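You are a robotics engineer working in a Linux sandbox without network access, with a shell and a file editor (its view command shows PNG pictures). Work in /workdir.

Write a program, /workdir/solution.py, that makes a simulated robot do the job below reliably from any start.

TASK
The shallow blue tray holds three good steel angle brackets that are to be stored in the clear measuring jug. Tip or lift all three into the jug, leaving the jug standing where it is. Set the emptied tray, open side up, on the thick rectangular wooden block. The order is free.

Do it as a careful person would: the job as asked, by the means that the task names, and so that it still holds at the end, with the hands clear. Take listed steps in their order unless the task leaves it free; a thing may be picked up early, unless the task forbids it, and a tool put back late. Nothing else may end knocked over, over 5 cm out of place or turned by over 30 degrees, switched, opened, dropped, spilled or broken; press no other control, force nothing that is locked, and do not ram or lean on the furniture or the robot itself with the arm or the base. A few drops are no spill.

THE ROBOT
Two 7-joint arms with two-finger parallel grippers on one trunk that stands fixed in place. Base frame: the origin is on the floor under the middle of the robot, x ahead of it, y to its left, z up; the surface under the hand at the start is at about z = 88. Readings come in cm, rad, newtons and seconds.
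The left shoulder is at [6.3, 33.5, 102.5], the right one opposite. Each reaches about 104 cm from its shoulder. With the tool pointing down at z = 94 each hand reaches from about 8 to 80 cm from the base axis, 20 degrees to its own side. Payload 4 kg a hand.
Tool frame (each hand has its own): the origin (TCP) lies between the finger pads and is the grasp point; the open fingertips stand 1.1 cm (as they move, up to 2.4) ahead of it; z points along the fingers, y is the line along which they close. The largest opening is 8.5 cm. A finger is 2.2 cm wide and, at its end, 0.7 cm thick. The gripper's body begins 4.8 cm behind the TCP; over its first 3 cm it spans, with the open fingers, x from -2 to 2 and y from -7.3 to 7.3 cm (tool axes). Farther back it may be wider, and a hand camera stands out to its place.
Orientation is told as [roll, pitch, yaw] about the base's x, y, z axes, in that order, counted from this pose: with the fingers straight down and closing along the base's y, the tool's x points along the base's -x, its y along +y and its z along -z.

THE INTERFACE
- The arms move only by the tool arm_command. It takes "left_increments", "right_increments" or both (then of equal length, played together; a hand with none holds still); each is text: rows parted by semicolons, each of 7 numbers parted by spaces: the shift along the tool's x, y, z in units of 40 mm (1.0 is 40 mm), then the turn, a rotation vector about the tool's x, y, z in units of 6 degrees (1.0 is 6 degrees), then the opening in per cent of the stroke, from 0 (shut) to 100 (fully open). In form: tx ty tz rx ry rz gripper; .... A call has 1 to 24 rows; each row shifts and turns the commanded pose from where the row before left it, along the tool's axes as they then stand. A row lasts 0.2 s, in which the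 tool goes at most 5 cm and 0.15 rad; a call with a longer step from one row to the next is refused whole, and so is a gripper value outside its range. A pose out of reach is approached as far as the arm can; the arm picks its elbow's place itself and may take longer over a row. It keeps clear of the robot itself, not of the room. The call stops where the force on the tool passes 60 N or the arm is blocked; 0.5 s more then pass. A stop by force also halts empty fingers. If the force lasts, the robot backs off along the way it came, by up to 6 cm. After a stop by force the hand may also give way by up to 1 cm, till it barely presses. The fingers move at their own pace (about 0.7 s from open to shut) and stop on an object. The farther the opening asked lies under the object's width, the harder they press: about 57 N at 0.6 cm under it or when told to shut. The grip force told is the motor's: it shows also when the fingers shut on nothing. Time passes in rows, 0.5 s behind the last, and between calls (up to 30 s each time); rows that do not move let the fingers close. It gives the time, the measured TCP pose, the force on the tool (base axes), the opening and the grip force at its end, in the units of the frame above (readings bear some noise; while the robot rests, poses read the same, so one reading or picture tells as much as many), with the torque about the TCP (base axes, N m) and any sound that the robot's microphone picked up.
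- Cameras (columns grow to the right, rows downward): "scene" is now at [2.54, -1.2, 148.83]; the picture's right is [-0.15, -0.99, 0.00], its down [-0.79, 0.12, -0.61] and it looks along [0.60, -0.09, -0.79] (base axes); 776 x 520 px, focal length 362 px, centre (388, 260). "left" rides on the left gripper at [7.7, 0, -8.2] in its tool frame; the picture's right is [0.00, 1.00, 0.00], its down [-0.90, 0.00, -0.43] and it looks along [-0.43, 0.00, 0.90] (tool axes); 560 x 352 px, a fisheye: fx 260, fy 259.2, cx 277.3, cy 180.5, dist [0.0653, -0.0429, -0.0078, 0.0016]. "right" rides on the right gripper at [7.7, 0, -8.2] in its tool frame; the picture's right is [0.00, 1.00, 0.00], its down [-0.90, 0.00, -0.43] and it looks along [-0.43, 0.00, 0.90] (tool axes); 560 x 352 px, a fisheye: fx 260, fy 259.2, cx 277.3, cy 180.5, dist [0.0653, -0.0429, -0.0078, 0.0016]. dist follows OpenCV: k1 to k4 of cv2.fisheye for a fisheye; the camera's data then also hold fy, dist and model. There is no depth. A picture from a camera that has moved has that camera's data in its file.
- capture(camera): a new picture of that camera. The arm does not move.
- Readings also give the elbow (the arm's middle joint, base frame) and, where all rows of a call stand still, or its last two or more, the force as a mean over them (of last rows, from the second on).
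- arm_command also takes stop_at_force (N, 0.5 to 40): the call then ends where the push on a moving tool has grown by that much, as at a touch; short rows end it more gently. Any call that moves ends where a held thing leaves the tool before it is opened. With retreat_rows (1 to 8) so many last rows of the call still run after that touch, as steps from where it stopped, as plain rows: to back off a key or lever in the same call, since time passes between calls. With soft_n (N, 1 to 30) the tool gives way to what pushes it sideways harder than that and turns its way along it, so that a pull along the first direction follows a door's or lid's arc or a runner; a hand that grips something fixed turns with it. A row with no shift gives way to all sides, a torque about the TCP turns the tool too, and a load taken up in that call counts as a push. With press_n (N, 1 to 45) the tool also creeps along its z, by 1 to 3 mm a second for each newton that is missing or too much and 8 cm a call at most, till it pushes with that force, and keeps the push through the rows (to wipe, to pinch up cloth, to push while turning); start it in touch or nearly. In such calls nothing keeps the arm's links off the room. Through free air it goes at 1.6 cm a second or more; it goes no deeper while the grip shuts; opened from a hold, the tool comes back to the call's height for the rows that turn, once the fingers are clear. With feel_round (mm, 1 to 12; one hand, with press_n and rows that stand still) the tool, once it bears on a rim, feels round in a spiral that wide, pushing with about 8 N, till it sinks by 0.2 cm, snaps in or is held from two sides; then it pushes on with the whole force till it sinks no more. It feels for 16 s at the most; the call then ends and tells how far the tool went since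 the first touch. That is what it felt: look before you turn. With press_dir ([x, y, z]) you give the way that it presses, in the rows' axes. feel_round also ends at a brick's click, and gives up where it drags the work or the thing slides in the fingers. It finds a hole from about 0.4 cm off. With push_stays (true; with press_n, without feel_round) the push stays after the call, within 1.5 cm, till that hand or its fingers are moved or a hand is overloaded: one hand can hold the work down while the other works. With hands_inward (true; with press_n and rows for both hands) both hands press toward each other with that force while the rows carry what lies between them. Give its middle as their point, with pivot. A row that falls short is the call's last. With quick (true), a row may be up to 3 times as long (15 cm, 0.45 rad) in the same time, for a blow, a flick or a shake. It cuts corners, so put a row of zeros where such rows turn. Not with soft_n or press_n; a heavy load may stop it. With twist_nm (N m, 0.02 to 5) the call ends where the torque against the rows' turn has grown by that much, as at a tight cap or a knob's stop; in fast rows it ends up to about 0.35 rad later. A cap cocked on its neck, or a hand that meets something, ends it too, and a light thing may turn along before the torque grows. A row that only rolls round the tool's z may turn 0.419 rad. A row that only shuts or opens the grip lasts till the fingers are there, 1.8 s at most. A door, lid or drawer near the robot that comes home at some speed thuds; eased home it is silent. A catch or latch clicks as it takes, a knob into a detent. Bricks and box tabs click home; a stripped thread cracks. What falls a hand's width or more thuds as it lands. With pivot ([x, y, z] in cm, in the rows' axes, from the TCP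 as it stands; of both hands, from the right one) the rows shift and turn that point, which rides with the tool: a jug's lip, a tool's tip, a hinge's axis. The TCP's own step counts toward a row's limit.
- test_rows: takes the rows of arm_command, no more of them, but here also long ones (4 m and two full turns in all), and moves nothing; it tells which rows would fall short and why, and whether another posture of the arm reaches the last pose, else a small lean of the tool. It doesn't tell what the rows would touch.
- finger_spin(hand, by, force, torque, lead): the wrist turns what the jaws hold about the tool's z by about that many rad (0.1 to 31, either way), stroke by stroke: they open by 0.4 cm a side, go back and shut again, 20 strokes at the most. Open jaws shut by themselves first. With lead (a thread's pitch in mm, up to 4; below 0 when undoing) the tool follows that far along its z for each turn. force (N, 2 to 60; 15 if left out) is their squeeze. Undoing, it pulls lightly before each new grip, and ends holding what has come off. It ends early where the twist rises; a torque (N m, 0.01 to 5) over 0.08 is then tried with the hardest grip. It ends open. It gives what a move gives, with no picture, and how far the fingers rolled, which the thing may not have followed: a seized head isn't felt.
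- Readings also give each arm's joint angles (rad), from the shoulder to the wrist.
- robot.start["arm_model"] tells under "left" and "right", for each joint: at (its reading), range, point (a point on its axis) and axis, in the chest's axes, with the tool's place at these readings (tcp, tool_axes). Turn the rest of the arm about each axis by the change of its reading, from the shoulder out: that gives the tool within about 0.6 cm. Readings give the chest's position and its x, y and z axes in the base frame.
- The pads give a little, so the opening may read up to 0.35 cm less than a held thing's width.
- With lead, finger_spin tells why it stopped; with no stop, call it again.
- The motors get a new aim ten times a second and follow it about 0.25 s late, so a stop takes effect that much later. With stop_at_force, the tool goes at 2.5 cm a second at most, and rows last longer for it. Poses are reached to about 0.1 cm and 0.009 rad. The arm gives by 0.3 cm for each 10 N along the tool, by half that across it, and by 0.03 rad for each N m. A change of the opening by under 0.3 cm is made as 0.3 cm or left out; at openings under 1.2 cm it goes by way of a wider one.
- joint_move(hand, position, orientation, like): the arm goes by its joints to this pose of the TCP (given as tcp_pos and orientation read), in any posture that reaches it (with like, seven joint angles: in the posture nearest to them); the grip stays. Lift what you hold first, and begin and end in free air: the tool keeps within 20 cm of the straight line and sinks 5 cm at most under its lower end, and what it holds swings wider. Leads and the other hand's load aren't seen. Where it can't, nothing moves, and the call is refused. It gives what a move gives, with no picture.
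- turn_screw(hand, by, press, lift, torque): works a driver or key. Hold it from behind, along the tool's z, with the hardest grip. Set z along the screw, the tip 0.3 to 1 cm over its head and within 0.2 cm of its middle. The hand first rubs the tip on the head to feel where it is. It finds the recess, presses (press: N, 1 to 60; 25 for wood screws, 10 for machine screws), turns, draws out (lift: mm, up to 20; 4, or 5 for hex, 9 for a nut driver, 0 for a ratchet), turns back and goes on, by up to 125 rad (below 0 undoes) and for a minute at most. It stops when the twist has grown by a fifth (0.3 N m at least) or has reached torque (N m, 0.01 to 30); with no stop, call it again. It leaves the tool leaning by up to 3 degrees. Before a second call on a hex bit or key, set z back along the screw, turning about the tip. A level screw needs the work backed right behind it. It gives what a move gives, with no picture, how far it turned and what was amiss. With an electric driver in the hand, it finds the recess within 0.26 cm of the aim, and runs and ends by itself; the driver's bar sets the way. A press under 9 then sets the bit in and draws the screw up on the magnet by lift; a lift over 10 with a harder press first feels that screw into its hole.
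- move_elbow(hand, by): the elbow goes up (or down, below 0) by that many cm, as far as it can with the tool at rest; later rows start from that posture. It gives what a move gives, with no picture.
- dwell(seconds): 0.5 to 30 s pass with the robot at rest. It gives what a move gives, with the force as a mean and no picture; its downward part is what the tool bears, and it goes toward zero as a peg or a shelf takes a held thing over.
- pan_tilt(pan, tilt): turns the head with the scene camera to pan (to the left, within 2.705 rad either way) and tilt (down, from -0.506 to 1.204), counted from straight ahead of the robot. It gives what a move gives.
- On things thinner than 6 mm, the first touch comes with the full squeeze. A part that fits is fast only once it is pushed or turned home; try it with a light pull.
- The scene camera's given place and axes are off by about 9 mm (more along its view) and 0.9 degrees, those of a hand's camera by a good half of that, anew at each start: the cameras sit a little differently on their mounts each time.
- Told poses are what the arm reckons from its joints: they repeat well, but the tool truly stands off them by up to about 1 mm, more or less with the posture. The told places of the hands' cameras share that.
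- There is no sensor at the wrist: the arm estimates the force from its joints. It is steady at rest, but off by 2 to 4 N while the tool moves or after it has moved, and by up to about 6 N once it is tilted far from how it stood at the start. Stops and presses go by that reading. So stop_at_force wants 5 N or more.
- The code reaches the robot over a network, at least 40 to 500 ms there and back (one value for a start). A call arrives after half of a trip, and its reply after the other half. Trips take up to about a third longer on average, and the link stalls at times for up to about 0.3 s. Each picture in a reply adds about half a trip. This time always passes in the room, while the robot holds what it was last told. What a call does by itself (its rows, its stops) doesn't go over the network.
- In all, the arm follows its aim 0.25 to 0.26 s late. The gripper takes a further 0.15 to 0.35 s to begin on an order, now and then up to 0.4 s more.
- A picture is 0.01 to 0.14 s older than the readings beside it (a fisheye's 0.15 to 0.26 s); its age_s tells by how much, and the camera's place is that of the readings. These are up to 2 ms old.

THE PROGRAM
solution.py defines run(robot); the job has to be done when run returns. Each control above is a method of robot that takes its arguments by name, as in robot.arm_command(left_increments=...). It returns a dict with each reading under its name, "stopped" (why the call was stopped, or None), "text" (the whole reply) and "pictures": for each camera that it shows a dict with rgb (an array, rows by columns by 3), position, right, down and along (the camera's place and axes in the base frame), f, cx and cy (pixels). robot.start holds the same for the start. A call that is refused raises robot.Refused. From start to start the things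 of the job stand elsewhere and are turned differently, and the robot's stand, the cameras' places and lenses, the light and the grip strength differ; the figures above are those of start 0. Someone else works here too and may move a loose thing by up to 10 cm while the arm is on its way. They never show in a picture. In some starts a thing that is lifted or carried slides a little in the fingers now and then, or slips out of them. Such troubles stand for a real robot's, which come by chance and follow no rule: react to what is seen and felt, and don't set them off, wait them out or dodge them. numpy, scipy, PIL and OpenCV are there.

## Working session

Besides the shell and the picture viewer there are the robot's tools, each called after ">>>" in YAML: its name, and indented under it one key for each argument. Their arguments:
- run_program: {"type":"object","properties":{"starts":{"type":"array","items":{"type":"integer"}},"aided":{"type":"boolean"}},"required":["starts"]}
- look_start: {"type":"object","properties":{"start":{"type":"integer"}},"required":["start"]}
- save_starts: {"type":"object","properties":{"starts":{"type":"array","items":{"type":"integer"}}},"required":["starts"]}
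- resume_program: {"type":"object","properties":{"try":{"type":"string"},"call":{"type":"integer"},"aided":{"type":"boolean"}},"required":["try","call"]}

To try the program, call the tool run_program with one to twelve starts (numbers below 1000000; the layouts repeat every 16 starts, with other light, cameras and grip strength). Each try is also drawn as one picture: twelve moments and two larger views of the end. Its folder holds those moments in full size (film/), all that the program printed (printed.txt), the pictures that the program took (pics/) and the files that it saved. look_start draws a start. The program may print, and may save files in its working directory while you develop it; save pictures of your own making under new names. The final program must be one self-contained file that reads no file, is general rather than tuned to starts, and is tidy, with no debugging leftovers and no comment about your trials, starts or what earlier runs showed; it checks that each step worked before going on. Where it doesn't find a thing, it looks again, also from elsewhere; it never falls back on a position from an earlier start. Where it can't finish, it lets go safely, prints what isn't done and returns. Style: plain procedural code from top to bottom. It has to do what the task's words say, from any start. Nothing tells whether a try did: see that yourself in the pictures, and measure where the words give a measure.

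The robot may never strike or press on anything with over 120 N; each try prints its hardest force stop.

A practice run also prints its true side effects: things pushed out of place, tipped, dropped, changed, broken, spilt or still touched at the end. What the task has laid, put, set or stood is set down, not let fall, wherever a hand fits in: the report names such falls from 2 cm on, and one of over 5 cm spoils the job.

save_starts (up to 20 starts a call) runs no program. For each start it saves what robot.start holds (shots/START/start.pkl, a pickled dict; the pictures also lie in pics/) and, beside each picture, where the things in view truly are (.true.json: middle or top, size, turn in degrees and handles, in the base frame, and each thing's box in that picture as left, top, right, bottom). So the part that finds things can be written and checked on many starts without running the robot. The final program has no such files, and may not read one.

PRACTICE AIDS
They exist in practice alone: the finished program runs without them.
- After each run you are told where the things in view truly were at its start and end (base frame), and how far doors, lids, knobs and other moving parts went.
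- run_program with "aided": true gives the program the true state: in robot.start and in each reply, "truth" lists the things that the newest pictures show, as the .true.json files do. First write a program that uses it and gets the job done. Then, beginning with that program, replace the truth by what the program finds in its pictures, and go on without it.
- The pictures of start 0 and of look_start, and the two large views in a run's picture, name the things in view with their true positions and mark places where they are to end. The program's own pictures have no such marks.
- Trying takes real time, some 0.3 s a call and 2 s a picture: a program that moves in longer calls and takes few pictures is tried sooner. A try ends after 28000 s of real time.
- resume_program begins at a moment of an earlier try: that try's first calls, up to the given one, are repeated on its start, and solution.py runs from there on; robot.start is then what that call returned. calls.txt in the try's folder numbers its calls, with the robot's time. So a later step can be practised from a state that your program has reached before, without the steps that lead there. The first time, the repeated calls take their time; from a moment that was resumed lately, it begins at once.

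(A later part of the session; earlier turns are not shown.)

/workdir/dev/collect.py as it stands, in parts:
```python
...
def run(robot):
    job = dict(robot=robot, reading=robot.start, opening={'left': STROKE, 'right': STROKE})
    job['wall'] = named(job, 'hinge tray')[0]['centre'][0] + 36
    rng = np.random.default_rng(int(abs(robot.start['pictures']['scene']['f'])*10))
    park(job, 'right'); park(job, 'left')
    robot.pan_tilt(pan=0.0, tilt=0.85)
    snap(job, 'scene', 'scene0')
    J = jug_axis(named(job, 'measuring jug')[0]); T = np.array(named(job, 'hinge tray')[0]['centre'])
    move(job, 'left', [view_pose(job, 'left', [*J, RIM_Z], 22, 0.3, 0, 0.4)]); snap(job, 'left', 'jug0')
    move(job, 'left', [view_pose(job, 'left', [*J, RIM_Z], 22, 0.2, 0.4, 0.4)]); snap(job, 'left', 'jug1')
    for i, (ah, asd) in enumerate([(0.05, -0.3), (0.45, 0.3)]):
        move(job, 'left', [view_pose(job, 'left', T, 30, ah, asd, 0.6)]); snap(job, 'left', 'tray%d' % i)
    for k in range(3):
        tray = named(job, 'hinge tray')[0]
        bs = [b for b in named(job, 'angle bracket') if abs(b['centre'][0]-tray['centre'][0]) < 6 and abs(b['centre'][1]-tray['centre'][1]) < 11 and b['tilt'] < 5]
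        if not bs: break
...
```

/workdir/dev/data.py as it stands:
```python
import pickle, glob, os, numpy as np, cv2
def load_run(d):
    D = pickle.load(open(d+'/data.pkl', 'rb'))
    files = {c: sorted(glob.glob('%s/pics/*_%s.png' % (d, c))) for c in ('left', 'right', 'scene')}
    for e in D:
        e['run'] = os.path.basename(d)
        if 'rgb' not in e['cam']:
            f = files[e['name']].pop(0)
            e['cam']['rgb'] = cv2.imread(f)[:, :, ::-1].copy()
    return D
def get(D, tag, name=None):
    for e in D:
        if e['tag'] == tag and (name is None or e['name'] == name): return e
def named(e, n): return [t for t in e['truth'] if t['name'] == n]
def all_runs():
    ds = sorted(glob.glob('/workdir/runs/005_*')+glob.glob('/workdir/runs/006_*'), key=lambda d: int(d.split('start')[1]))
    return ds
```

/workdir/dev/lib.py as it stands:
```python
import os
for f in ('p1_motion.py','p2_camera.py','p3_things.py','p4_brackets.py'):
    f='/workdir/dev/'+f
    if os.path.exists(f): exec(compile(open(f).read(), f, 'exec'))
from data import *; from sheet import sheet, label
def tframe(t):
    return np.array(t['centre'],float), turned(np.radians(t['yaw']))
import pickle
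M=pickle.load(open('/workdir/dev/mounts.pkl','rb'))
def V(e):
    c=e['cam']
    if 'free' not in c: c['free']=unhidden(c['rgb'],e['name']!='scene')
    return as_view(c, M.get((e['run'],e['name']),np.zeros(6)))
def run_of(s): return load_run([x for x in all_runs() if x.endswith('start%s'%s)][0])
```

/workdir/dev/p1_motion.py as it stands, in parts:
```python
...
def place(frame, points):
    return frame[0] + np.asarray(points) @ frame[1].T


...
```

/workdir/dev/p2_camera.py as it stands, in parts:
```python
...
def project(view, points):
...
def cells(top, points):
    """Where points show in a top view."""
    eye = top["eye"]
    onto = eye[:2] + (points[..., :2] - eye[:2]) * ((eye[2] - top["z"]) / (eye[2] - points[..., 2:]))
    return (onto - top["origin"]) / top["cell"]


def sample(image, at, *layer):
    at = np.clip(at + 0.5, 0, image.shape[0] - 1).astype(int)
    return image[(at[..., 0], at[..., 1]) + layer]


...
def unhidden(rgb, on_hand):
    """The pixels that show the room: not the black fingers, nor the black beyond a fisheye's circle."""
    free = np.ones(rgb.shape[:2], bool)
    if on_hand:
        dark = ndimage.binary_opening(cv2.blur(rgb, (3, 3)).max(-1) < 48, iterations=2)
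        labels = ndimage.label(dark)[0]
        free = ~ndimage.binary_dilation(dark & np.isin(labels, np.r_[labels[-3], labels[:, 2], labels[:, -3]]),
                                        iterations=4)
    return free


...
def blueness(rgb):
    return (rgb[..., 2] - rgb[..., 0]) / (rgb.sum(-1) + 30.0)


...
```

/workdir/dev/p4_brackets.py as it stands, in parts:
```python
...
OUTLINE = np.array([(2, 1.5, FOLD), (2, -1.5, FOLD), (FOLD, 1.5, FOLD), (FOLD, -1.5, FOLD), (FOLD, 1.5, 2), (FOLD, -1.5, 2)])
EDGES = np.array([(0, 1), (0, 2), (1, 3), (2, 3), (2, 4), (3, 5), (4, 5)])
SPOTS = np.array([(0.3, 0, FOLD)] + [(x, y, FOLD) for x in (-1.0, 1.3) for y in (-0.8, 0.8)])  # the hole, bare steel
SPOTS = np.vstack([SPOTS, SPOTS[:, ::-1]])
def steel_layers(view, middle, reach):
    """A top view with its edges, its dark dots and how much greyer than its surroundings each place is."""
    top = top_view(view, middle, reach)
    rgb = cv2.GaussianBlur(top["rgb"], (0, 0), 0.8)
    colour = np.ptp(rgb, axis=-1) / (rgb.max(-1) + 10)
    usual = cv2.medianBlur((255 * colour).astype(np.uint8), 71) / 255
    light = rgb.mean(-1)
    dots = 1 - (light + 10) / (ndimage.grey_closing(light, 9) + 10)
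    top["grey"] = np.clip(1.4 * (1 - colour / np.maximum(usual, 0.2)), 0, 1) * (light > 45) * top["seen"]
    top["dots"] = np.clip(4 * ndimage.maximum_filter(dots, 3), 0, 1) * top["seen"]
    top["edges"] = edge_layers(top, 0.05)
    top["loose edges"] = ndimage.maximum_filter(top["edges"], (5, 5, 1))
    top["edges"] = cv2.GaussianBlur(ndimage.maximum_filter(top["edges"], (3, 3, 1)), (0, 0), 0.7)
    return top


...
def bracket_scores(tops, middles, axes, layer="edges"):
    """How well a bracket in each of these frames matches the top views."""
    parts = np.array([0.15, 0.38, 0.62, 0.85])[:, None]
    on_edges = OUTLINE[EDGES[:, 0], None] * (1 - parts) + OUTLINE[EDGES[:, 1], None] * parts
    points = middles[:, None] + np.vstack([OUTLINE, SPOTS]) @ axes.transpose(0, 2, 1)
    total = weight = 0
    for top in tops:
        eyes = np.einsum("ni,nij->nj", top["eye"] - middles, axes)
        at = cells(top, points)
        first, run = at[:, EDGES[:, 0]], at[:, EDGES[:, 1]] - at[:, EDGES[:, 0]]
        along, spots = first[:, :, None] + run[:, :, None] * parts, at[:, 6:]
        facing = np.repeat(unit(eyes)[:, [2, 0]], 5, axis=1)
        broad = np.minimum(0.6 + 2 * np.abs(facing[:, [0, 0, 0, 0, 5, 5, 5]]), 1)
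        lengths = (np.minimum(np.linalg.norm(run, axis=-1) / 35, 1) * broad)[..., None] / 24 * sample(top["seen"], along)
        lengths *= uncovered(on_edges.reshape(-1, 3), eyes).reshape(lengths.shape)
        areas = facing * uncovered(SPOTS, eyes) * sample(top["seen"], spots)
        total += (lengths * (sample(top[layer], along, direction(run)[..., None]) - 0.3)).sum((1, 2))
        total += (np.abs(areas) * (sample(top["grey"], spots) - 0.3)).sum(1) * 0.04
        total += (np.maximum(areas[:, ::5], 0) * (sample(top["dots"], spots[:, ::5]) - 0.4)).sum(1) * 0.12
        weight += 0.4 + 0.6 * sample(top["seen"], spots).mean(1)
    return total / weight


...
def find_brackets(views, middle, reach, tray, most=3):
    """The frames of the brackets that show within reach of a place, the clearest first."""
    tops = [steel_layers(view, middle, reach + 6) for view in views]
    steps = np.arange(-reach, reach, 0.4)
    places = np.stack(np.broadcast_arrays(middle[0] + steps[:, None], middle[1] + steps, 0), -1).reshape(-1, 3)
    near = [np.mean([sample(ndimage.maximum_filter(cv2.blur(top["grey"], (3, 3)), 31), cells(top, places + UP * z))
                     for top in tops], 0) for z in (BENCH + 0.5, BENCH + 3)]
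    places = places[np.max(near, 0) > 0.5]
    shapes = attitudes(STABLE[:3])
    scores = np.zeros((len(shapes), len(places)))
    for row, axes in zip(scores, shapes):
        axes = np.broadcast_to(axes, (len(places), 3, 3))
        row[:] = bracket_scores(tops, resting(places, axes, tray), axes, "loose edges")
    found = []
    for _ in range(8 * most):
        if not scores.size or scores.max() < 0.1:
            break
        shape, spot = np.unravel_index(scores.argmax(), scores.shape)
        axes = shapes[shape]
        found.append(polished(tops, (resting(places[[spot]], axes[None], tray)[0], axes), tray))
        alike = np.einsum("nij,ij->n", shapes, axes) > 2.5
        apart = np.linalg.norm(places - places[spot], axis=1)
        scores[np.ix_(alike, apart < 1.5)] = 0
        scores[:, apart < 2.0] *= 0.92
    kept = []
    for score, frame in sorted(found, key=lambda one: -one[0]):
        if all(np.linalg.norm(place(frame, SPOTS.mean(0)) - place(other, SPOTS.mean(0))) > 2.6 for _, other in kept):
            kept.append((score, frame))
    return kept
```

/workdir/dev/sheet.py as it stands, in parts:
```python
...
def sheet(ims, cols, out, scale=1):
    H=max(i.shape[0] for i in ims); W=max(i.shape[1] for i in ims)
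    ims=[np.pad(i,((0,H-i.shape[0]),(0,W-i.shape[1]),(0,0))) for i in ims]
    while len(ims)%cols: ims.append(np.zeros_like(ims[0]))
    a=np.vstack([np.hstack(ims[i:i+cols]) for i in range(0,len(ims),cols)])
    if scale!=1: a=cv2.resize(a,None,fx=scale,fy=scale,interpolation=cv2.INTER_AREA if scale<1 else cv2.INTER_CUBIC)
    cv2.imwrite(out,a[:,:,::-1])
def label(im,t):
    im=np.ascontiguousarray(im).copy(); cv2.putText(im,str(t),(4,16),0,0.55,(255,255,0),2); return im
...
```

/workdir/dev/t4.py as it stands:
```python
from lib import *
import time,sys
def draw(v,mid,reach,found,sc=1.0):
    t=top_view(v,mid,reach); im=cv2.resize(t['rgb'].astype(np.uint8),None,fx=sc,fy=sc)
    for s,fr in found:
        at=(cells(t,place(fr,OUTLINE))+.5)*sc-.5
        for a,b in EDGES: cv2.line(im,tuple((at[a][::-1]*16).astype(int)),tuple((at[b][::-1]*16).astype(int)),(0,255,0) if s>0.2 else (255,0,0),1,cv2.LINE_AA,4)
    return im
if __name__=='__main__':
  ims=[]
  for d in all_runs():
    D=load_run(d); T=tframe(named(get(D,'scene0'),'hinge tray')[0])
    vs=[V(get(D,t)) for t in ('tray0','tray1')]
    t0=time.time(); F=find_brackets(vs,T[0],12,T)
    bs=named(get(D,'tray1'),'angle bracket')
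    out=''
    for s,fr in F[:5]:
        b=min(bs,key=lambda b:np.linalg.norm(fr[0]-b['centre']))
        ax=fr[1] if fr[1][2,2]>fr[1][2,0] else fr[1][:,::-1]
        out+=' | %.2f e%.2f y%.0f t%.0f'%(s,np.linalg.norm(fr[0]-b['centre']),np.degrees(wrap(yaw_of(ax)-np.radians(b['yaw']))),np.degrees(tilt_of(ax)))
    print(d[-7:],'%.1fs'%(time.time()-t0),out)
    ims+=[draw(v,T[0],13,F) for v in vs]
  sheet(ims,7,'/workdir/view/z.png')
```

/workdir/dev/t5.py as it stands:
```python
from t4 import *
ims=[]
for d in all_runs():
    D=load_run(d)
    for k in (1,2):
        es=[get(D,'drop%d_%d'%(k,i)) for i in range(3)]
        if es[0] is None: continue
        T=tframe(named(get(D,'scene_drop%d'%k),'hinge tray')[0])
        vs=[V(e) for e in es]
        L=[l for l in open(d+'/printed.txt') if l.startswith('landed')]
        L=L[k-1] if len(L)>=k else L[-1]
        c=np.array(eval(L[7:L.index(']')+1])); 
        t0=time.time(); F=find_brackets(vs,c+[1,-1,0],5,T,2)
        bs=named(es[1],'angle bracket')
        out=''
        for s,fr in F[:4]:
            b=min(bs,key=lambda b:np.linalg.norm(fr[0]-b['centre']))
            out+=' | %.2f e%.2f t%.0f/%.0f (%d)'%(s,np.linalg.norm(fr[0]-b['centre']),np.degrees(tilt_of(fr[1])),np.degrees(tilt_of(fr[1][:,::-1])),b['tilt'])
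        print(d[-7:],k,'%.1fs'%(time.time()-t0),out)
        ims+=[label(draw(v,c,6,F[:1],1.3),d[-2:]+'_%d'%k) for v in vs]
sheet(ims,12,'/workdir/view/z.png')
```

View /workdir/view/z.png

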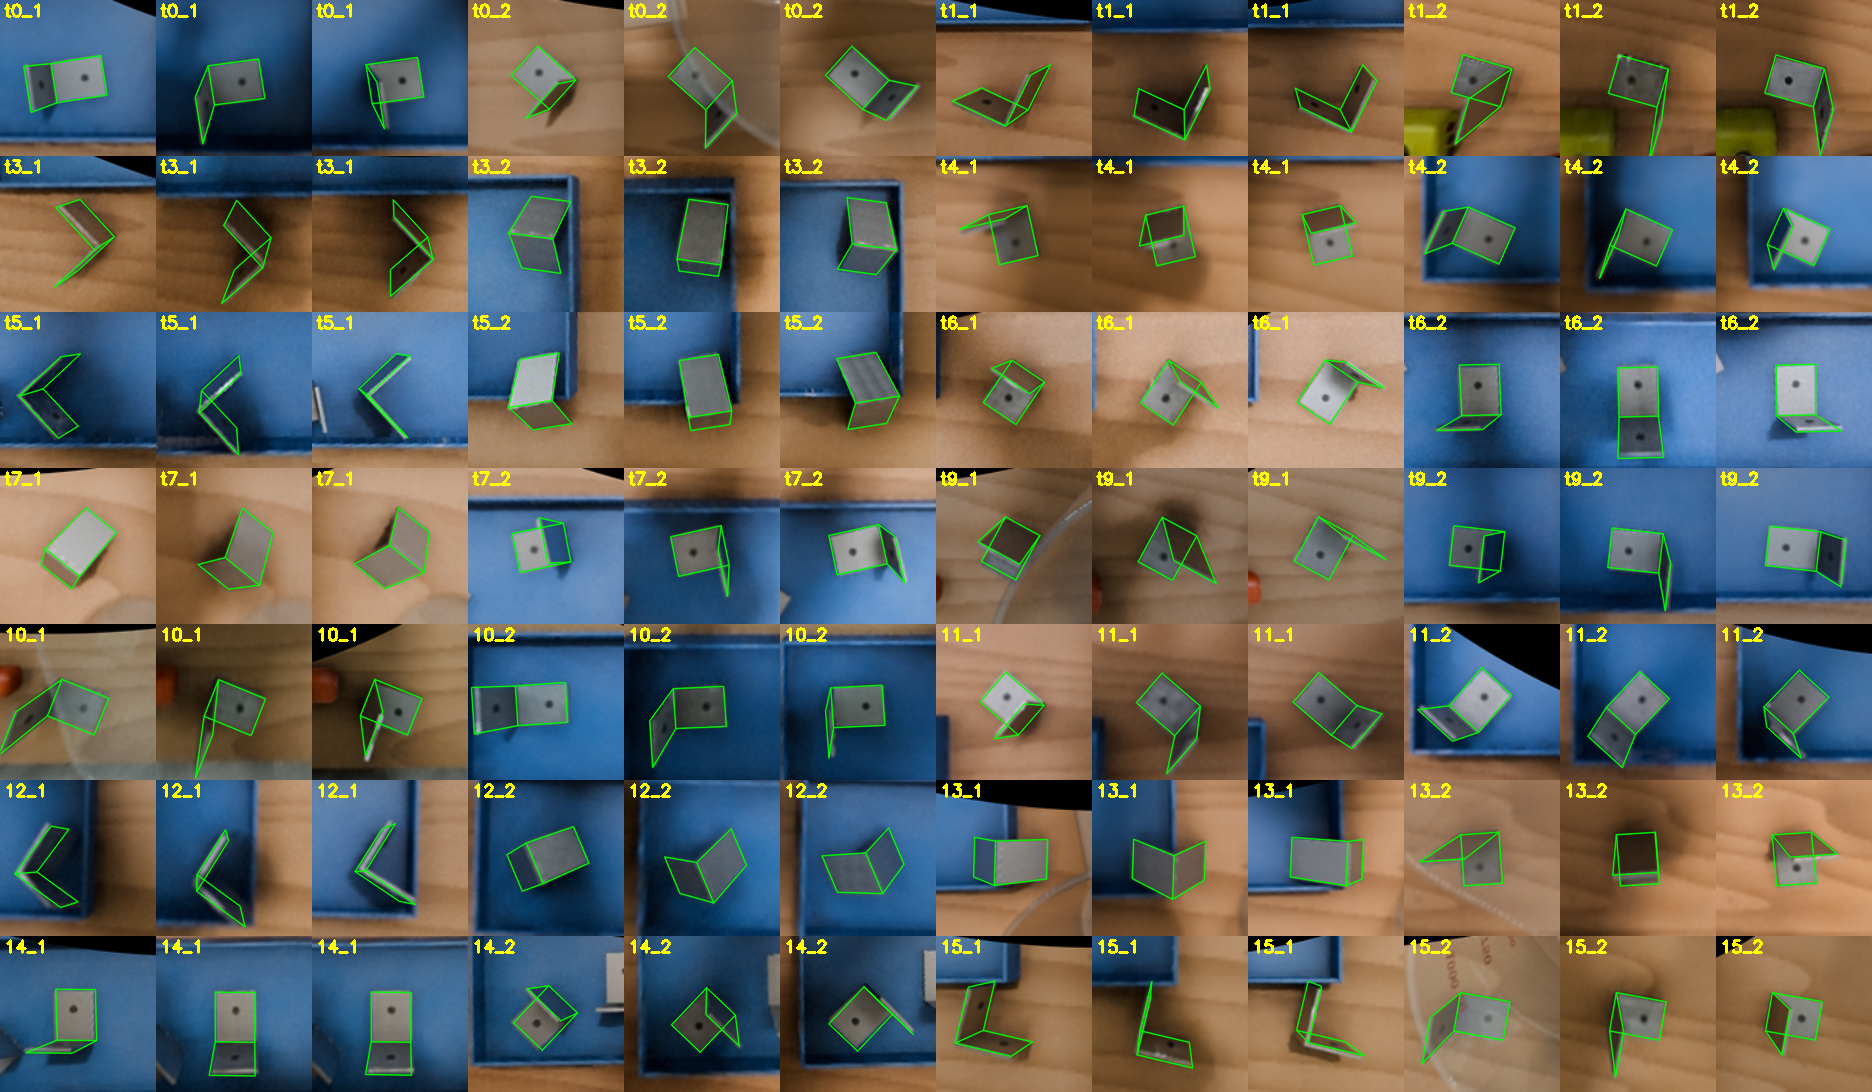

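```bash
cd /workdir/dev; python - <<'E'
s=open('p4_brackets.py').read()
s=s.replace('''SPOTS = np.array([(0.3''','''CUT_FACES = np.array([(1, 0, 0), (0, 1, 0), (0, -1, 0), (0, 0, 0), (0, 1, 0), (0, -1, 0), (0, 0, 1)])
SPOTS = np.array([(0.3''')
s=s.replace('''    top["dots"] =''','''    ridges = np.clip(4 * (1 - (ndimage.grey_opening(rgb.min(-1), 7) + 10) / (rgb.min(-1) + 10)), 0, 1)
    top["glints"] = ndimage.maximum_filter(ridges * top["grey"], 3)
    top["dots"] =''')
s=s.replace('''        total += (np.abs(areas) * (sample(top["grey"], spots) - 0.3)).sum(1) * 0.04
''','''        total += (lengths * cut_up[..., None] * (sample(top["glints"], along) - 0.3)).sum((1, 2)) * 1.5
        lit = np.clip(0.25 + np.sign(facing) * face_up, 0.1, 1)
        total += (np.abs(areas) * lit * (sample(top["grey"], spots) - 0.3)).sum(1) * 0.04
''')
s=s.replace('''    total = weight = 0
''','''    cut_up, face_up = np.maximum(axes[:, 2] @ CUT_FACES.T, 0) ** 2, np.repeat(axes[:, 2, [2, 0]], 5, axis=1)
    total = weight = 0
''')
a=s.index('    kept = []')
s=s[:a]+'''    kept = []
    while found:
        scores = [bracket_scores(tops, frame[0][None], frame[1][None])[0] for _, frame in found]
        frame = found.pop(int(np.argmax(scores)))[1]
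        kept.append((max(scores), frame))
        for top in tops:
            shape = np.zeros(top["seen"].shape, np.uint8)
            for leg in ([0, 1, 3, 2], [2, 3, 5, 4]):
                cv2.fillConvexPoly(shape, np.rint(cells(top, place(frame, OUTLINE[leg]))[:, ::-1]).astype(np.int32), 1)
            top["seen"][cv2.dilate(shape, np.ones((7, 7))) > 0] = 0
    return kept
'''
open('p4_brackets.py','w').write(s)
E
python t4.py & python t5.py > t5.txt; wait; cat t5.txt
```

```text
_start0 4.2s  | 0.84 e0.11 y-2 t4 | 0.79 e0.09 y-0 t0 | 0.72 e0.13 y-1 t3 | 0.29 e4.71 y-160 t81 | 0.29 e4.17 y-2 t85
_start1 4.1s  | 0.92 e0.19 y1 t0 | 0.91 e0.21 y-3 t3 | 0.85 e0.16 y1 t2 | 0.37 e3.75 y35 t86 | 0.37 e3.70 y-49 t77
_start3 4.2s  | 0.88 e0.10 y-2 t3 | 0.87 e0.12 y-2 t0 | 0.80 e0.13 y-7 t1 | 0.34 e2.73 y116 t85 | 0.31 e0.33 y66 t10
_start4 4.0s  | 0.85 e0.09 y0 t3 | 0.76 e0.25 y1 t2 | 0.71 e0.12 y1 t2 | 0.16 e0.44 y1 t90 | 0.12 e3.73 y-90 t84
_start5 4.3s  | 0.92 e0.12 y1 t3 | 0.76 e0.10 y-3 t4 | 0.73 e0.10 y-4 t0 | 0.42 e4.48 y122 t90 | 0.33 e3.32 y-58 t88
_start6 4.1s  | 0.89 e0.08 y2 t3 | 0.86 e0.03 y-1 t2 | 0.81 e0.11 y1 t1 | 0.35 e1.95 y99 t80 | 0.32 e5.60 y10 t83
_start7 4.0s  | 0.85 e0.04 y-1 t2 | 0.80 e0.06 y-1 t1 | 0.70 e0.08 y1 t2 | 0.27 e3.16 y-152 t92 | 0.15 e2.34 y84 t132
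_start9 3.9s  | 0.81 e0.15 y0 t2 | 0.77 e0.27 y0 t3 | 0.69 e0.26 y0 t1 | 0.28 e7.47 y100 t79 | 0.23 e1.76 y110 t1
start10 4.0s  | 0.90 e0.05 y-1 t2 | 0.90 e0.12 y5 t5 | 0.73 e0.09 y2 t0 | 0.23 e5.07 y90 t89 | 0.13 e3.35 y-178 t135
start11 4.0s  | 0.91 e0.17 y-1 t2 | 0.81 e0.10 y0 t0 | 0.80 e0.06 y-1 t3 | 0.30 e3.39 y72 t78 | 0.16 e3.62 y-1 t2
start12 4.1s  | 0.85 e0.08 y0 t1 | 0.83 e0.09 y-2 t3 | 0.79 e0.11 y-5 t0 | 0.30 e4.40 y33 t89 | 0.27 e3.48 y-140 t90
start13 3.6s  | 0.88 e0.15 y-1 t2 | 0.81 e0.10 y0 t1 | 0.80 e0.05 y-0 t3 | 0.35 e2.60 y173 t77 | 0.32 e3.71 y-177 t80
start14 3.7s  | 0.91 e0.12 y-2 t2 | 0.80 e0.16 y2 t0 | 0.72 e0.24 y4 t3 | 0.57 e2.19 y-131 t85 | 0.54 e5.24 y13 t92
start15 4.1s  | 0.91 e0.23 y2 t2 | 0.90 e0.12 y-0 t3 | 0.89 e0.15 y-1 t4 | 0.40 e0.51 y-3 t82 | 0.14 e3.47 y-175 t135
_start0 1 2.2s  | 0.84 e0.11 t1/89 (0) | 0.37 e4.86 t89/83 (0) | 0.10 e4.15 t88/89 (0) | 0.11 e1.77 t90/90 (0)
_start0 2 1.7s  | 0.76 e0.12 t0/90 (90) | 0.00 e0.14 t1/89 (90) | -0.04 e0.35 t11/99 (90) | -0.05 e2.40 t146/124 (90)
_start1 1 1.9s  | 0.73 e0.21 t90/89 (90) | 0.07 e1.76 t133/136 (90) | 0.00 e1.76 t136/133 (90) | -0.02 e2.43 t88/88 (90)
_start1 2 1.9s  | 0.76 e0.10 t2/90 (90) | 0.19 e5.70 t133/137 (90) | 0.12 e7.68 t135/135 (90) | 0.12 e6.20 t135/135 (90)
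_start3 1 2.4s  | 0.65 e0.14 t90/90 (90) | 0.12 e3.80 t0/90 (90) | 0.05 e3.12 t133/137 (90) | 0.00 e3.94 t93/88 (90)
_start3 2 2.2s  | 0.59 e0.12 t135/135 (135) | 0.40 e2.82 t7/83 (135) | 0.31 e5.35 t92/92 (135) | 0.20 e2.59 t94/80 (135)
_start4 1 1.2s  | 0.58 e0.11 t1/89 (0) | -0.10 e1.97 t122/148 (0) | 0.00 e1.97 t148/122 (0) | -0.09 e0.51 t0/90 (0)
_start4 2 2.3s  | 0.77 e0.11 t1/90 (0) | 0.32 e1.67 t94/98 (0) | 0.02 e2.43 t132/138 (0) | 0.01 e1.99 t135/135 (0)
_start5 1 2.2s  | 0.76 e0.19 t90/91 (90) | 0.38 e3.53 t89/91 (0) | 0.27 e2.29 t127/143 (0) | 0.19 e1.86 t80/88 (90)
_start5 2 2.2s  | 0.60 e0.14 t132/138 (138) | 0.30 e1.89 t90/90 (90) | 0.27 e2.52 t78/79 (138) | 0.20 e4.87 t90/92 (138)
_start6 1 2.1s  | 0.71 e0.08 t3/89 (0) | 0.19 e4.36 t97/95 (0) | 0.00 e0.03 t2/88 (0) | 0.00 e0.12 t3/88 (0)
_start6 2 2.2s  | 0.84 e0.11 t1/89 (0) | 0.20 e3.63 t5/95 (0) | 0.20 e2.08 t3/87 (0) | 0.06 e3.57 t86/85 (0)
_start7 1 0.9s  | 0.46 e0.09 t136/134 (135) | 0.00 e0.09 t134/136 (135) | -0.08 e1.68 t127/143 (135)
_start7 2 2.1s  | 0.75 e0.18 t4/88 (90) | 0.19 e2.67 t96/91 (0) | 0.16 e2.02 t134/132 (0) | 0.16 e1.86 t8/82 (90)
_start9 1 1.4s  | 0.59 e0.26 t0/90 (0) | -0.06 e3.54 t135/135 (0) | 0.02 e0.49 t97/96 (0) | -0.01 e0.29 t1/90 (0)
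_start9 2 2.2s  | 0.77 e0.23 t0/90 (90) | 0.20 e1.33 t89/85 (90) | 0.16 e3.82 t90/90 (90) | 0.02 e2.71 t128/141 (90)
start10 1 2.0s  | 0.67 e0.12 t4/89 (0) | 0.03 e4.81 t133/137 (0) | 0.03 e2.62 t135/135 (0) | 0.01 e3.82 t2/89 (0)
start10 2 2.4s  | 0.85 e0.18 t1/91 (0) | 0.31 e5.50 t91/90 (0) | 0.05 e0.38 t11/99 (0) | 0.04 e6.91 t137/133 (0)
start11 1 2.2s  | 0.72 e0.13 t0/90 (0) | -0.04 e0.67 t90/96 (0) | -0.05 e2.47 t131/139 (0) | 0.00 e2.47 t139/131 (0)
start11 2 2.4s  | 0.87 e0.06 t4/86 (0) | 0.33 e2.52 t92/86 (0) | 0.10 e2.66 t124/145 (0) | 0.00 e3.73 t2/92 (0)
start12 1 2.1s  | 0.63 e0.68 t86/94 (63) | 0.25 e2.04 t88/91 (63) | 0.15 e4.82 t90/86 (63) | 0.03 e3.53 t7/96 (63)
start12 2 1.8s  | 0.53 e0.22 t135/135 (135) | 0.26 e3.88 t97/93 (135) | 0.03 e4.59 t127/134 (135) | 0.02 e1.57 t134/136 (135)
start13 1 1.7s  | 0.52 e0.23 t136/134 (138) | 0.21 e2.74 t12/102 (138) | 0.12 e5.10 t86/90 (138) | 0.00 e2.18 t8/97 (138)
start13 2 0.7s  | 0.51 e0.20 t2/88 (90) | -0.17 e0.47 t98/98 (90)
start14 1 2.1s  | 0.91 e0.14 t5/85 (0) | 0.64 e0.21 t0/90 (0) | 0.20 e2.04 t90/90 (0) | 0.17 e2.71 t0/90 (0)
start14 2 2.3s  | 0.74 e0.13 t0/90 (0) | 0.40 e2.46 t91/94 (0) | 0.28 e2.89 t93/101 (0) | 0.11 e3.70 t91/92 (0)
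start15 1 2.0s  | 0.62 e0.22 t90/88 (90) | 0.25 e5.02 t90/91 (90) | 0.10 e4.07 t83/86 (90) | 0.00 e3.94 t91/86 (90)
start15 2 1.4s  | 0.64 e0.26 t1/90 (0) | 0.00 e0.13 t1/89 (0) | -0.03 e1.89 t125/145 (0) | 0.00 e1.75 t143/127 (0)
```

```bash
cd /workdir/dev; sed -i 's/np.maximum(usual, 0.2)/np.clip(usual, 0.2, 0.6)/' p4_brackets.py; cat > t6.py <<'E'
from t4 import *
ims=[]
for s in (14,5,1,7):
    D=run_of(s); T=tframe(named(get(D,'scene0'),'hinge tray')[0])
    vs=[V(get(D,t)) for t in ('tray0','tray1')]
    F=find_brackets(vs,T[0],12,T); print([round(f[0],2) for f in F[:5]])
    for v in vs:
        t=steel_layers(v,T[0],13)
        ims+=[draw(v,T[0],13,F[3:5])]+[np.repeat((255*x).astype(np.uint8)[...,None],3,-1) for x in (t['grey'],t['glints'])]
sheet(ims,6,'/workdir/view/z.png',1.15)
E
python t6.py
```

```text
[np.float64(0.91), np.float64(0.8), np.float64(0.72), np.float64(0.57), np.float64(0.54)]
[np.float64(0.92), np.float64(0.76), np.float64(0.73), np.float64(0.42), np.float64(0.36)]
[np.float64(0.92), np.float64(0.9), np.float64(0.85), np.float64(0.37), np.float64(0.37)]
[np.float64(0.85), np.float64(0.8), np.float64(0.7), np.float64(0.27), np.float64(0.15)]
```

View /workdir/view/z.png

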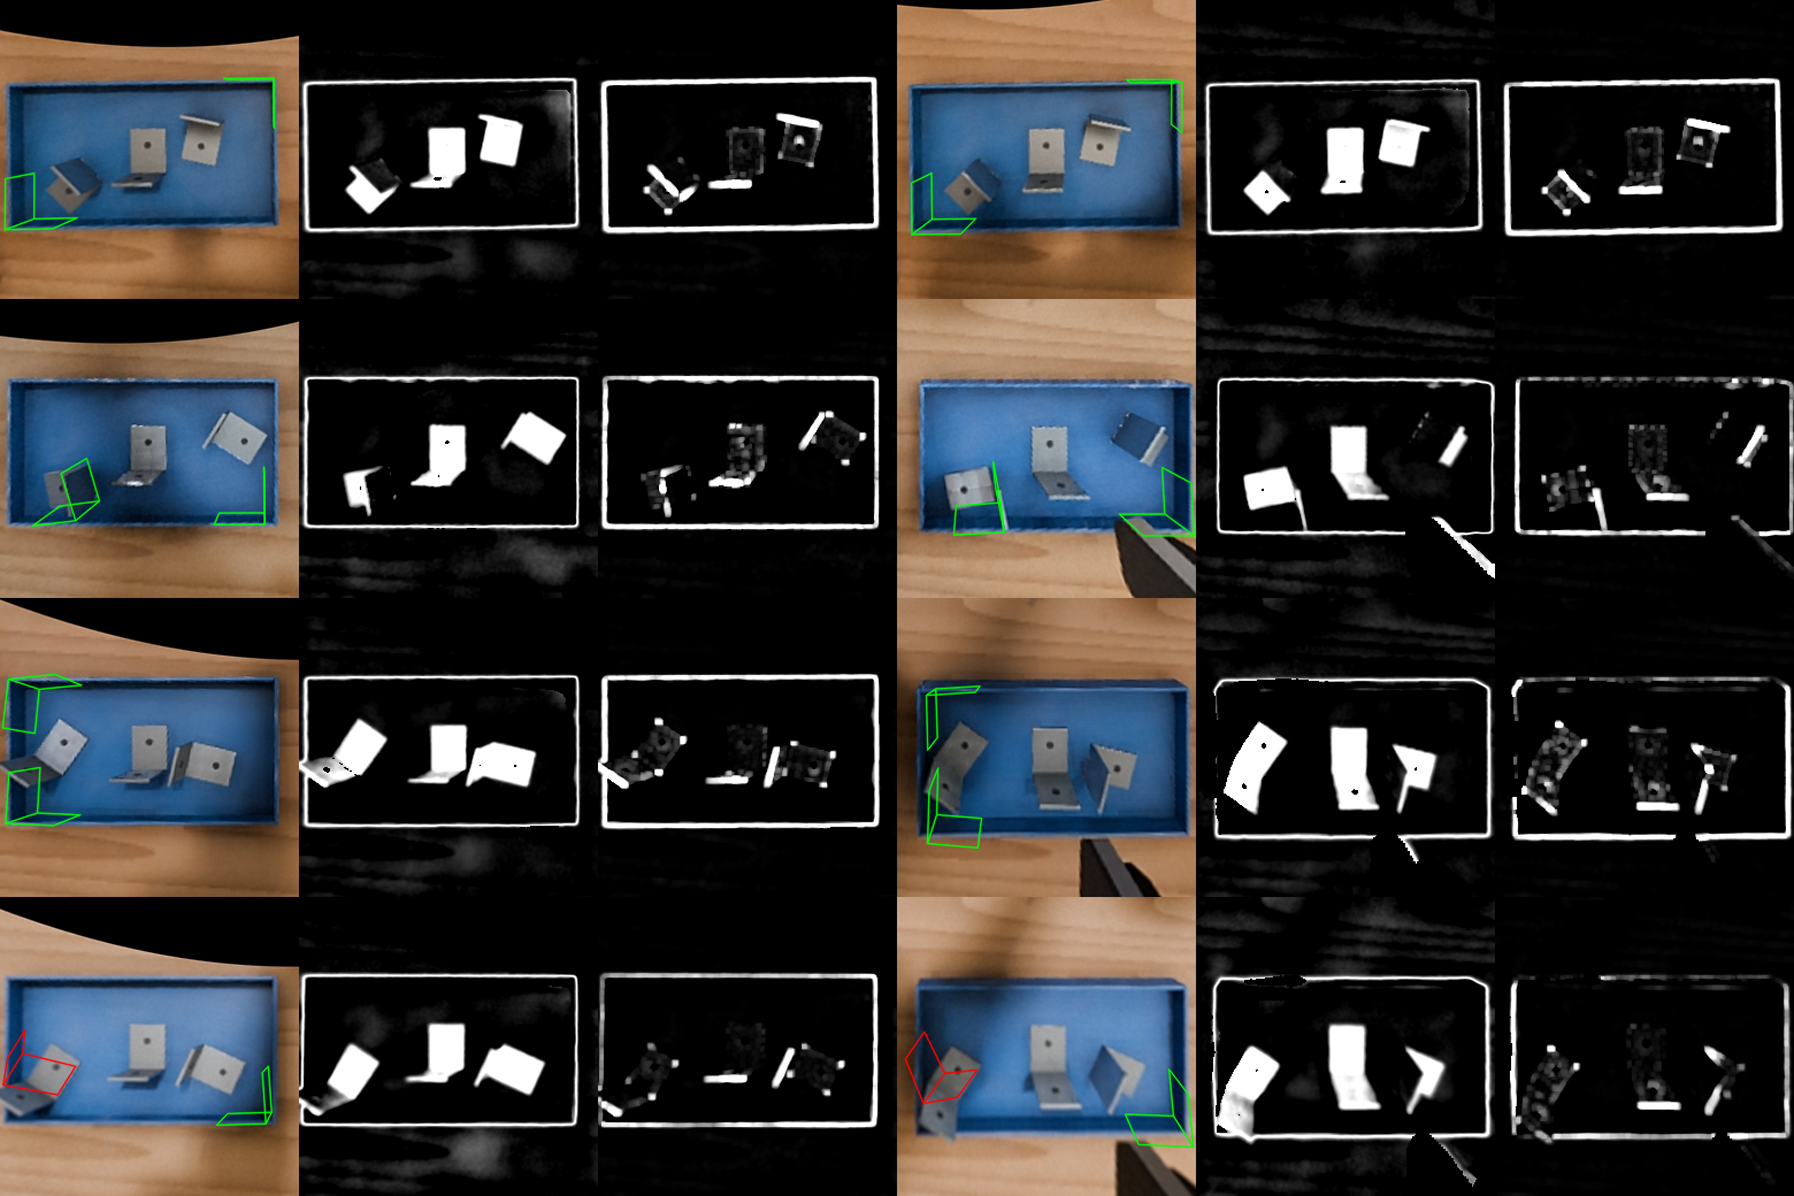

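```bash
cd /workdir/dev; python - <<'E'
s=open('p4_brackets.py').read()
s=s.replace('''    top["grey"] = np.clip(1.4 * (1 - colour / np.clip(usual, 0.2, 0.6)), 0, 1) * (light > 45) * top["seen"]
''','''    mixed = (ndimage.maximum_filter(blueness(rgb), 7) > 0.08) & (ndimage.minimum_filter(blueness(rgb), 7) < -0.07)
    top["grey"] = np.clip(1.4 * (1 - colour / np.clip(usual, 0.2, 0.6)), 0, 1) * (light > 45) * ~mixed * top["seen"]
''')
open('p4_brackets.py','w').write(s)
s=open('p2_camera.py').read()
s=s.replace('''        free = ~ndimage.binary_dilation(dark & np.isin(labels, np.r_[labels[-3], labels[:, 2], labels[:, -3]]),
                                        iterations=4)
''','''        free = ~ndimage.maximum_filter(dark & np.isin(labels, np.r_[labels[-3], labels[:, 2], labels[:, -3]]), (9, 25))
''')
open('p2_camera.py','w').write(s)
E
python t4.py > t4.txt & python t5.py > t5.txt; wait; cut -c1-130 t4.txt; cut -c1-105 t5.txt
```

```text
_start0 3.4s  | 0.83 e0.11 y-2 t4 | 0.79 e0.09 y-0 t0 | 0.72 e0.13 y-0 t3 | 0.12 e3.43 y-180 t134 | 0.12 e4.79 y168 t131
_start1 3.4s  | 0.92 e0.14 y-1 t0 | 0.90 e0.21 y-1 t3 | 0.85 e0.16 y1 t2 | 0.26 e4.79 y-135 t114 | 0.11 e3.53 y4 t135
_start3 4.1s  | 0.88 e0.10 y-2 t3 | 0.87 e0.24 y-1 t3 | 0.80 e0.13 y-7 t1 | 0.19 e3.73 y138 t133 | 0.15 e3.39 y-176 t135
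_start4 2.8s  | 0.85 e0.09 y0 t3 | 0.76 e0.25 y1 t2 | 0.71 e0.12 y1 t2 | 0.10 e0.61 y3 t88 | 0.07 e0.43 y2 t90
_start5 2.9s  | 0.92 e0.12 y1 t3 | 0.76 e0.07 y-3 t4 | 0.73 e0.10 y-4 t0 | 0.26 e3.20 y100 t128 | 0.12 e1.94 y101 t125
_start6 3.2s  | 0.88 e0.08 y1 t4 | 0.86 e0.03 y-1 t2 | 0.81 e0.11 y0 t2 | 0.06 e2.13 y-178 t129 | 0.02 e2.03 y167 t134
_start7 2.8s  | 0.85 e0.04 y-1 t2 | 0.79 e0.06 y0 t0 | 0.70 e0.08 y1 t2 | 0.14 e2.61 y-136 t124 | 0.13 e3.41 y180 t135
_start9 2.5s  | 0.81 e0.16 y-0 t2 | 0.78 e0.27 y-0 t2 | 0.69 e0.26 y0 t1 | 0.12 e2.08 y179 t120 | 0.10 e2.36 y-90 t128
start10 2.7s  | 0.88 e0.09 y4 t3 | 0.88 e0.05 y-1 t3 | 0.69 e0.08 y2 t1 | 0.12 e3.41 y-178 t135 | 0.09 e2.10 y-175 t120
start11 2.6s  | 0.91 e0.17 y-1 t2 | 0.79 e0.07 y-2 t3 | 0.76 e0.11 y1 t0 | 0.05 e3.05 y-116 t134 | 0.02 e2.88 y-55 t134
start12 2.9s  | 0.84 e0.08 y0 t1 | 0.82 e0.10 y-2 t4 | 0.79 e0.11 y-5 t0 | 0.15 e4.32 y167 t124 | 0.07 e1.99 y-179 t124
start13 2.5s  | 0.87 e0.10 y-2 t2 | 0.81 e0.10 y0 t1 | 0.80 e0.05 y-0 t3 | 0.13 e3.35 y-173 t135 | 0.12 e0.76 y-96 t2
start14 2.4s  | 0.91 e0.12 y-2 t2 | 0.80 e0.16 y2 t0 | 0.72 e0.24 y4 t3 | 0.25 e3.39 y-72 t129 | 0.13 e1.99 y164 t132
start15 2.9s  | 0.91 e0.23 y2 t2 | 0.90 e0.12 y-0 t3 | 0.89 e0.08 y-2 t4 | 0.18 e2.30 y167 t134 | 0.14 e3.47 y-175 t135
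_start0 1 2.0s  | 0.84 e0.11 t1/89 (0) | 0.05 e3.15 t138/132 (0) | 0.00 e3.20 t132/138 (0) | -0.00 e3.77 
_start0 2 1.9s  | 0.76 e0.12 t0/90 (90) | 0.00 e0.14 t1/89 (90) | -0.04 e0.35 t11/99 (90) | -0.05 e2.40 t
_start1 1 1.8s  | 0.73 e0.21 t90/89 (90) | 0.07 e1.76 t133/136 (90) | 0.00 e1.76 t136/133 (90) | -0.05 e2
_start1 2 1.9s  | 0.76 e0.10 t2/90 (90) | 0.18 e7.76 t135/135 (90) | 0.15 e5.71 t137/133 (90) | 0.12 e6.2
_start3 1 1.7s  | 0.65 e0.14 t90/90 (90) | 0.03 e3.20 t134/136 (90) | 0.02 e2.13 t0/90 (90) | 0.00 e3.20 
_start3 2 2.5s  | 0.59 e0.12 t135/135 (135) | 0.27 e2.46 t11/99 (135) | 0.19 e2.64 t95/85 (135) | 0.09 e2
_start4 1 1.1s  | 0.58 e0.11 t1/89 (0) | -0.10 e1.97 t122/148 (0) | 0.00 e1.97 t148/122 (0) | -0.09 e0.51
_start4 2 1.9s  | 0.77 e0.11 t1/90 (0) | 0.11 e2.54 t135/135 (0) | 0.05 e2.39 t129/141 (0) | 0.02 e1.99 t
_start5 1 1.8s  | 0.76 e0.19 t90/91 (90) | 0.31 e3.82 t1/91 (0) | 0.32 e2.03 t127/143 (0) | 0.16 e2.37 t1
_start5 2 1.8s  | 0.60 e0.14 t131/139 (138) | 0.13 e1.82 t155/115 (138) | 0.08 e3.58 t95/88 (138) | 0.04 
_start6 1 1.7s  | 0.71 e0.08 t3/89 (0) | 0.02 e3.41 t135/135 (0) | 0.03 e0.64 t8/83 (0) | 0.00 e0.03 t2/8
_start6 2 1.9s  | 0.83 e0.09 t0/90 (0) | 0.16 e2.03 t4/87 (0) | 0.11 e4.63 t147/123 (0) | 0.02 e3.01 t136
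_start7 1 0.9s  | 0.46 e0.09 t136/134 (135) | 0.00 e0.09 t134/136 (135) | -0.08 e1.68 t127/143 (135)
_start7 2 1.9s  | 0.75 e0.18 t4/88 (90) | 0.18 e2.04 t132/134 (0) | 0.11 e1.68 t8/84 (90) | 0.02 e3.74 t9
_start9 1 1.4s  | 0.59 e0.26 t0/90 (0) | -0.06 e3.54 t135/135 (0) | 0.02 e0.49 t97/96 (0) | -0.01 e0.29 t
_start9 2 1.9s  | 0.76 e0.23 t0/90 (90) | 0.15 e2.34 t151/117 (90) | 0.08 e3.13 t142/126 (90) | 0.06 e3.8
start10 1 2.2s  | 0.67 e0.12 t4/89 (0) | 0.03 e4.81 t133/137 (0) | 0.03 e2.62 t135/135 (0) | 0.01 e3.82 t
start10 2 2.0s  | 0.85 e0.21 t1/91 (0) | 0.16 e6.69 t138/132 (0) | 0.05 e0.38 t11/99 (0) | 0.00 e0.47 t91
start11 1 1.9s  | 0.72 e0.13 t0/90 (0) | -0.04 e0.67 t90/96 (0) | -0.05 e2.47 t131/139 (0) | 0.00 e2.47 t
start11 2 2.0s  | 0.87 e0.09 t3/87 (0) | 0.13 e2.66 t145/124 (0) | 0.05 e3.15 t136/134 (0) | 0.03 e2.84 t
start12 1 1.7s  | 0.63 e0.68 t86/94 (63) | 0.13 e2.01 t127/141 (63) | 0.01 e2.77 t131/139 (63) | 0.00 e2.
start12 2 1.4s  | 0.52 e0.22 t135/135 (135) | 0.17 e4.24 t131/129 (135) | 0.04 e1.61 t135/135 (135) | 0.0
start13 1 1.4s  | 0.52 e0.23 t136/134 (138) | 0.09 e2.47 t0/90 (138) | 0.01 e2.25 t5/93 (138) | 0.00 e0.2
start13 2 0.8s  | 0.51 e0.20 t2/88 (90) | -0.17 e0.47 t98/98 (90)
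start14 1 2.1s  | 0.91 e0.14 t5/85 (0) | 0.53 e0.20 t1/89 (0) | 0.14 e4.92 t126/144 (0) | 0.06 e0.42 t4/9
start14 2 1.9s  | 0.72 e0.13 t0/90 (0) | 0.15 e2.63 t90/94 (0) | 0.01 e3.26 t135/135 (0) | 0.08 e3.29 t87
start15 1 1.5s  | 0.62 e0.22 t90/88 (90) | 0.14 e4.06 t84/86 (90) | 0.03 e1.66 t128/142 (90) | 0.00 e1.66
start15 2 1.4s  | 0.64 e0.26 t1/90 (0) | 0.00 e0.13 t1/89 (0) | -0.03 e1.89 t125/145 (0) | 0.00 e1.75 t14
```

```bash
cd /workdir/dev; cat >> lib.py <<'E'
def jug_axis(j): return np.array(j['centre'][:2]) - 1.5*np.array([np.cos(np.radians(j['yaw'])), np.sin(np.radians(j['yaw']))])
E
cat > t7.py <<'E'
from lib import *
ims=[]
for d in all_runs():
    D=load_run(d); J=jug_axis(named(get(D,'scene0'),'measuring jug')[0])
    for tag in ('scene0','jug0'):
        v=V(get(D,tag)); c=project(v,np.r_[J,97])
        n=150 if tag=='scene0' else 240
        im=cv2.resize(cv2.getRectSubPix(v['rgb'],(n,n),tuple(map(float,c))),(240,240),interpolation=cv2.INTER_CUBIC)
        f=cv2.GaussianBlur(im.astype(np.float32),(0,0),1.2)
        w=-blueness(f); w=w/np.percentile(w,80)
        ims+=[label(im,d[-2:]),np.repeat(np.clip((w-0.3)*300,0,255).astype(np.uint8)[...,None],3,-1)]
sheet(ims,8,'/workdir/view/z.png')
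E
python t7.py
```

```text
(no output)
```

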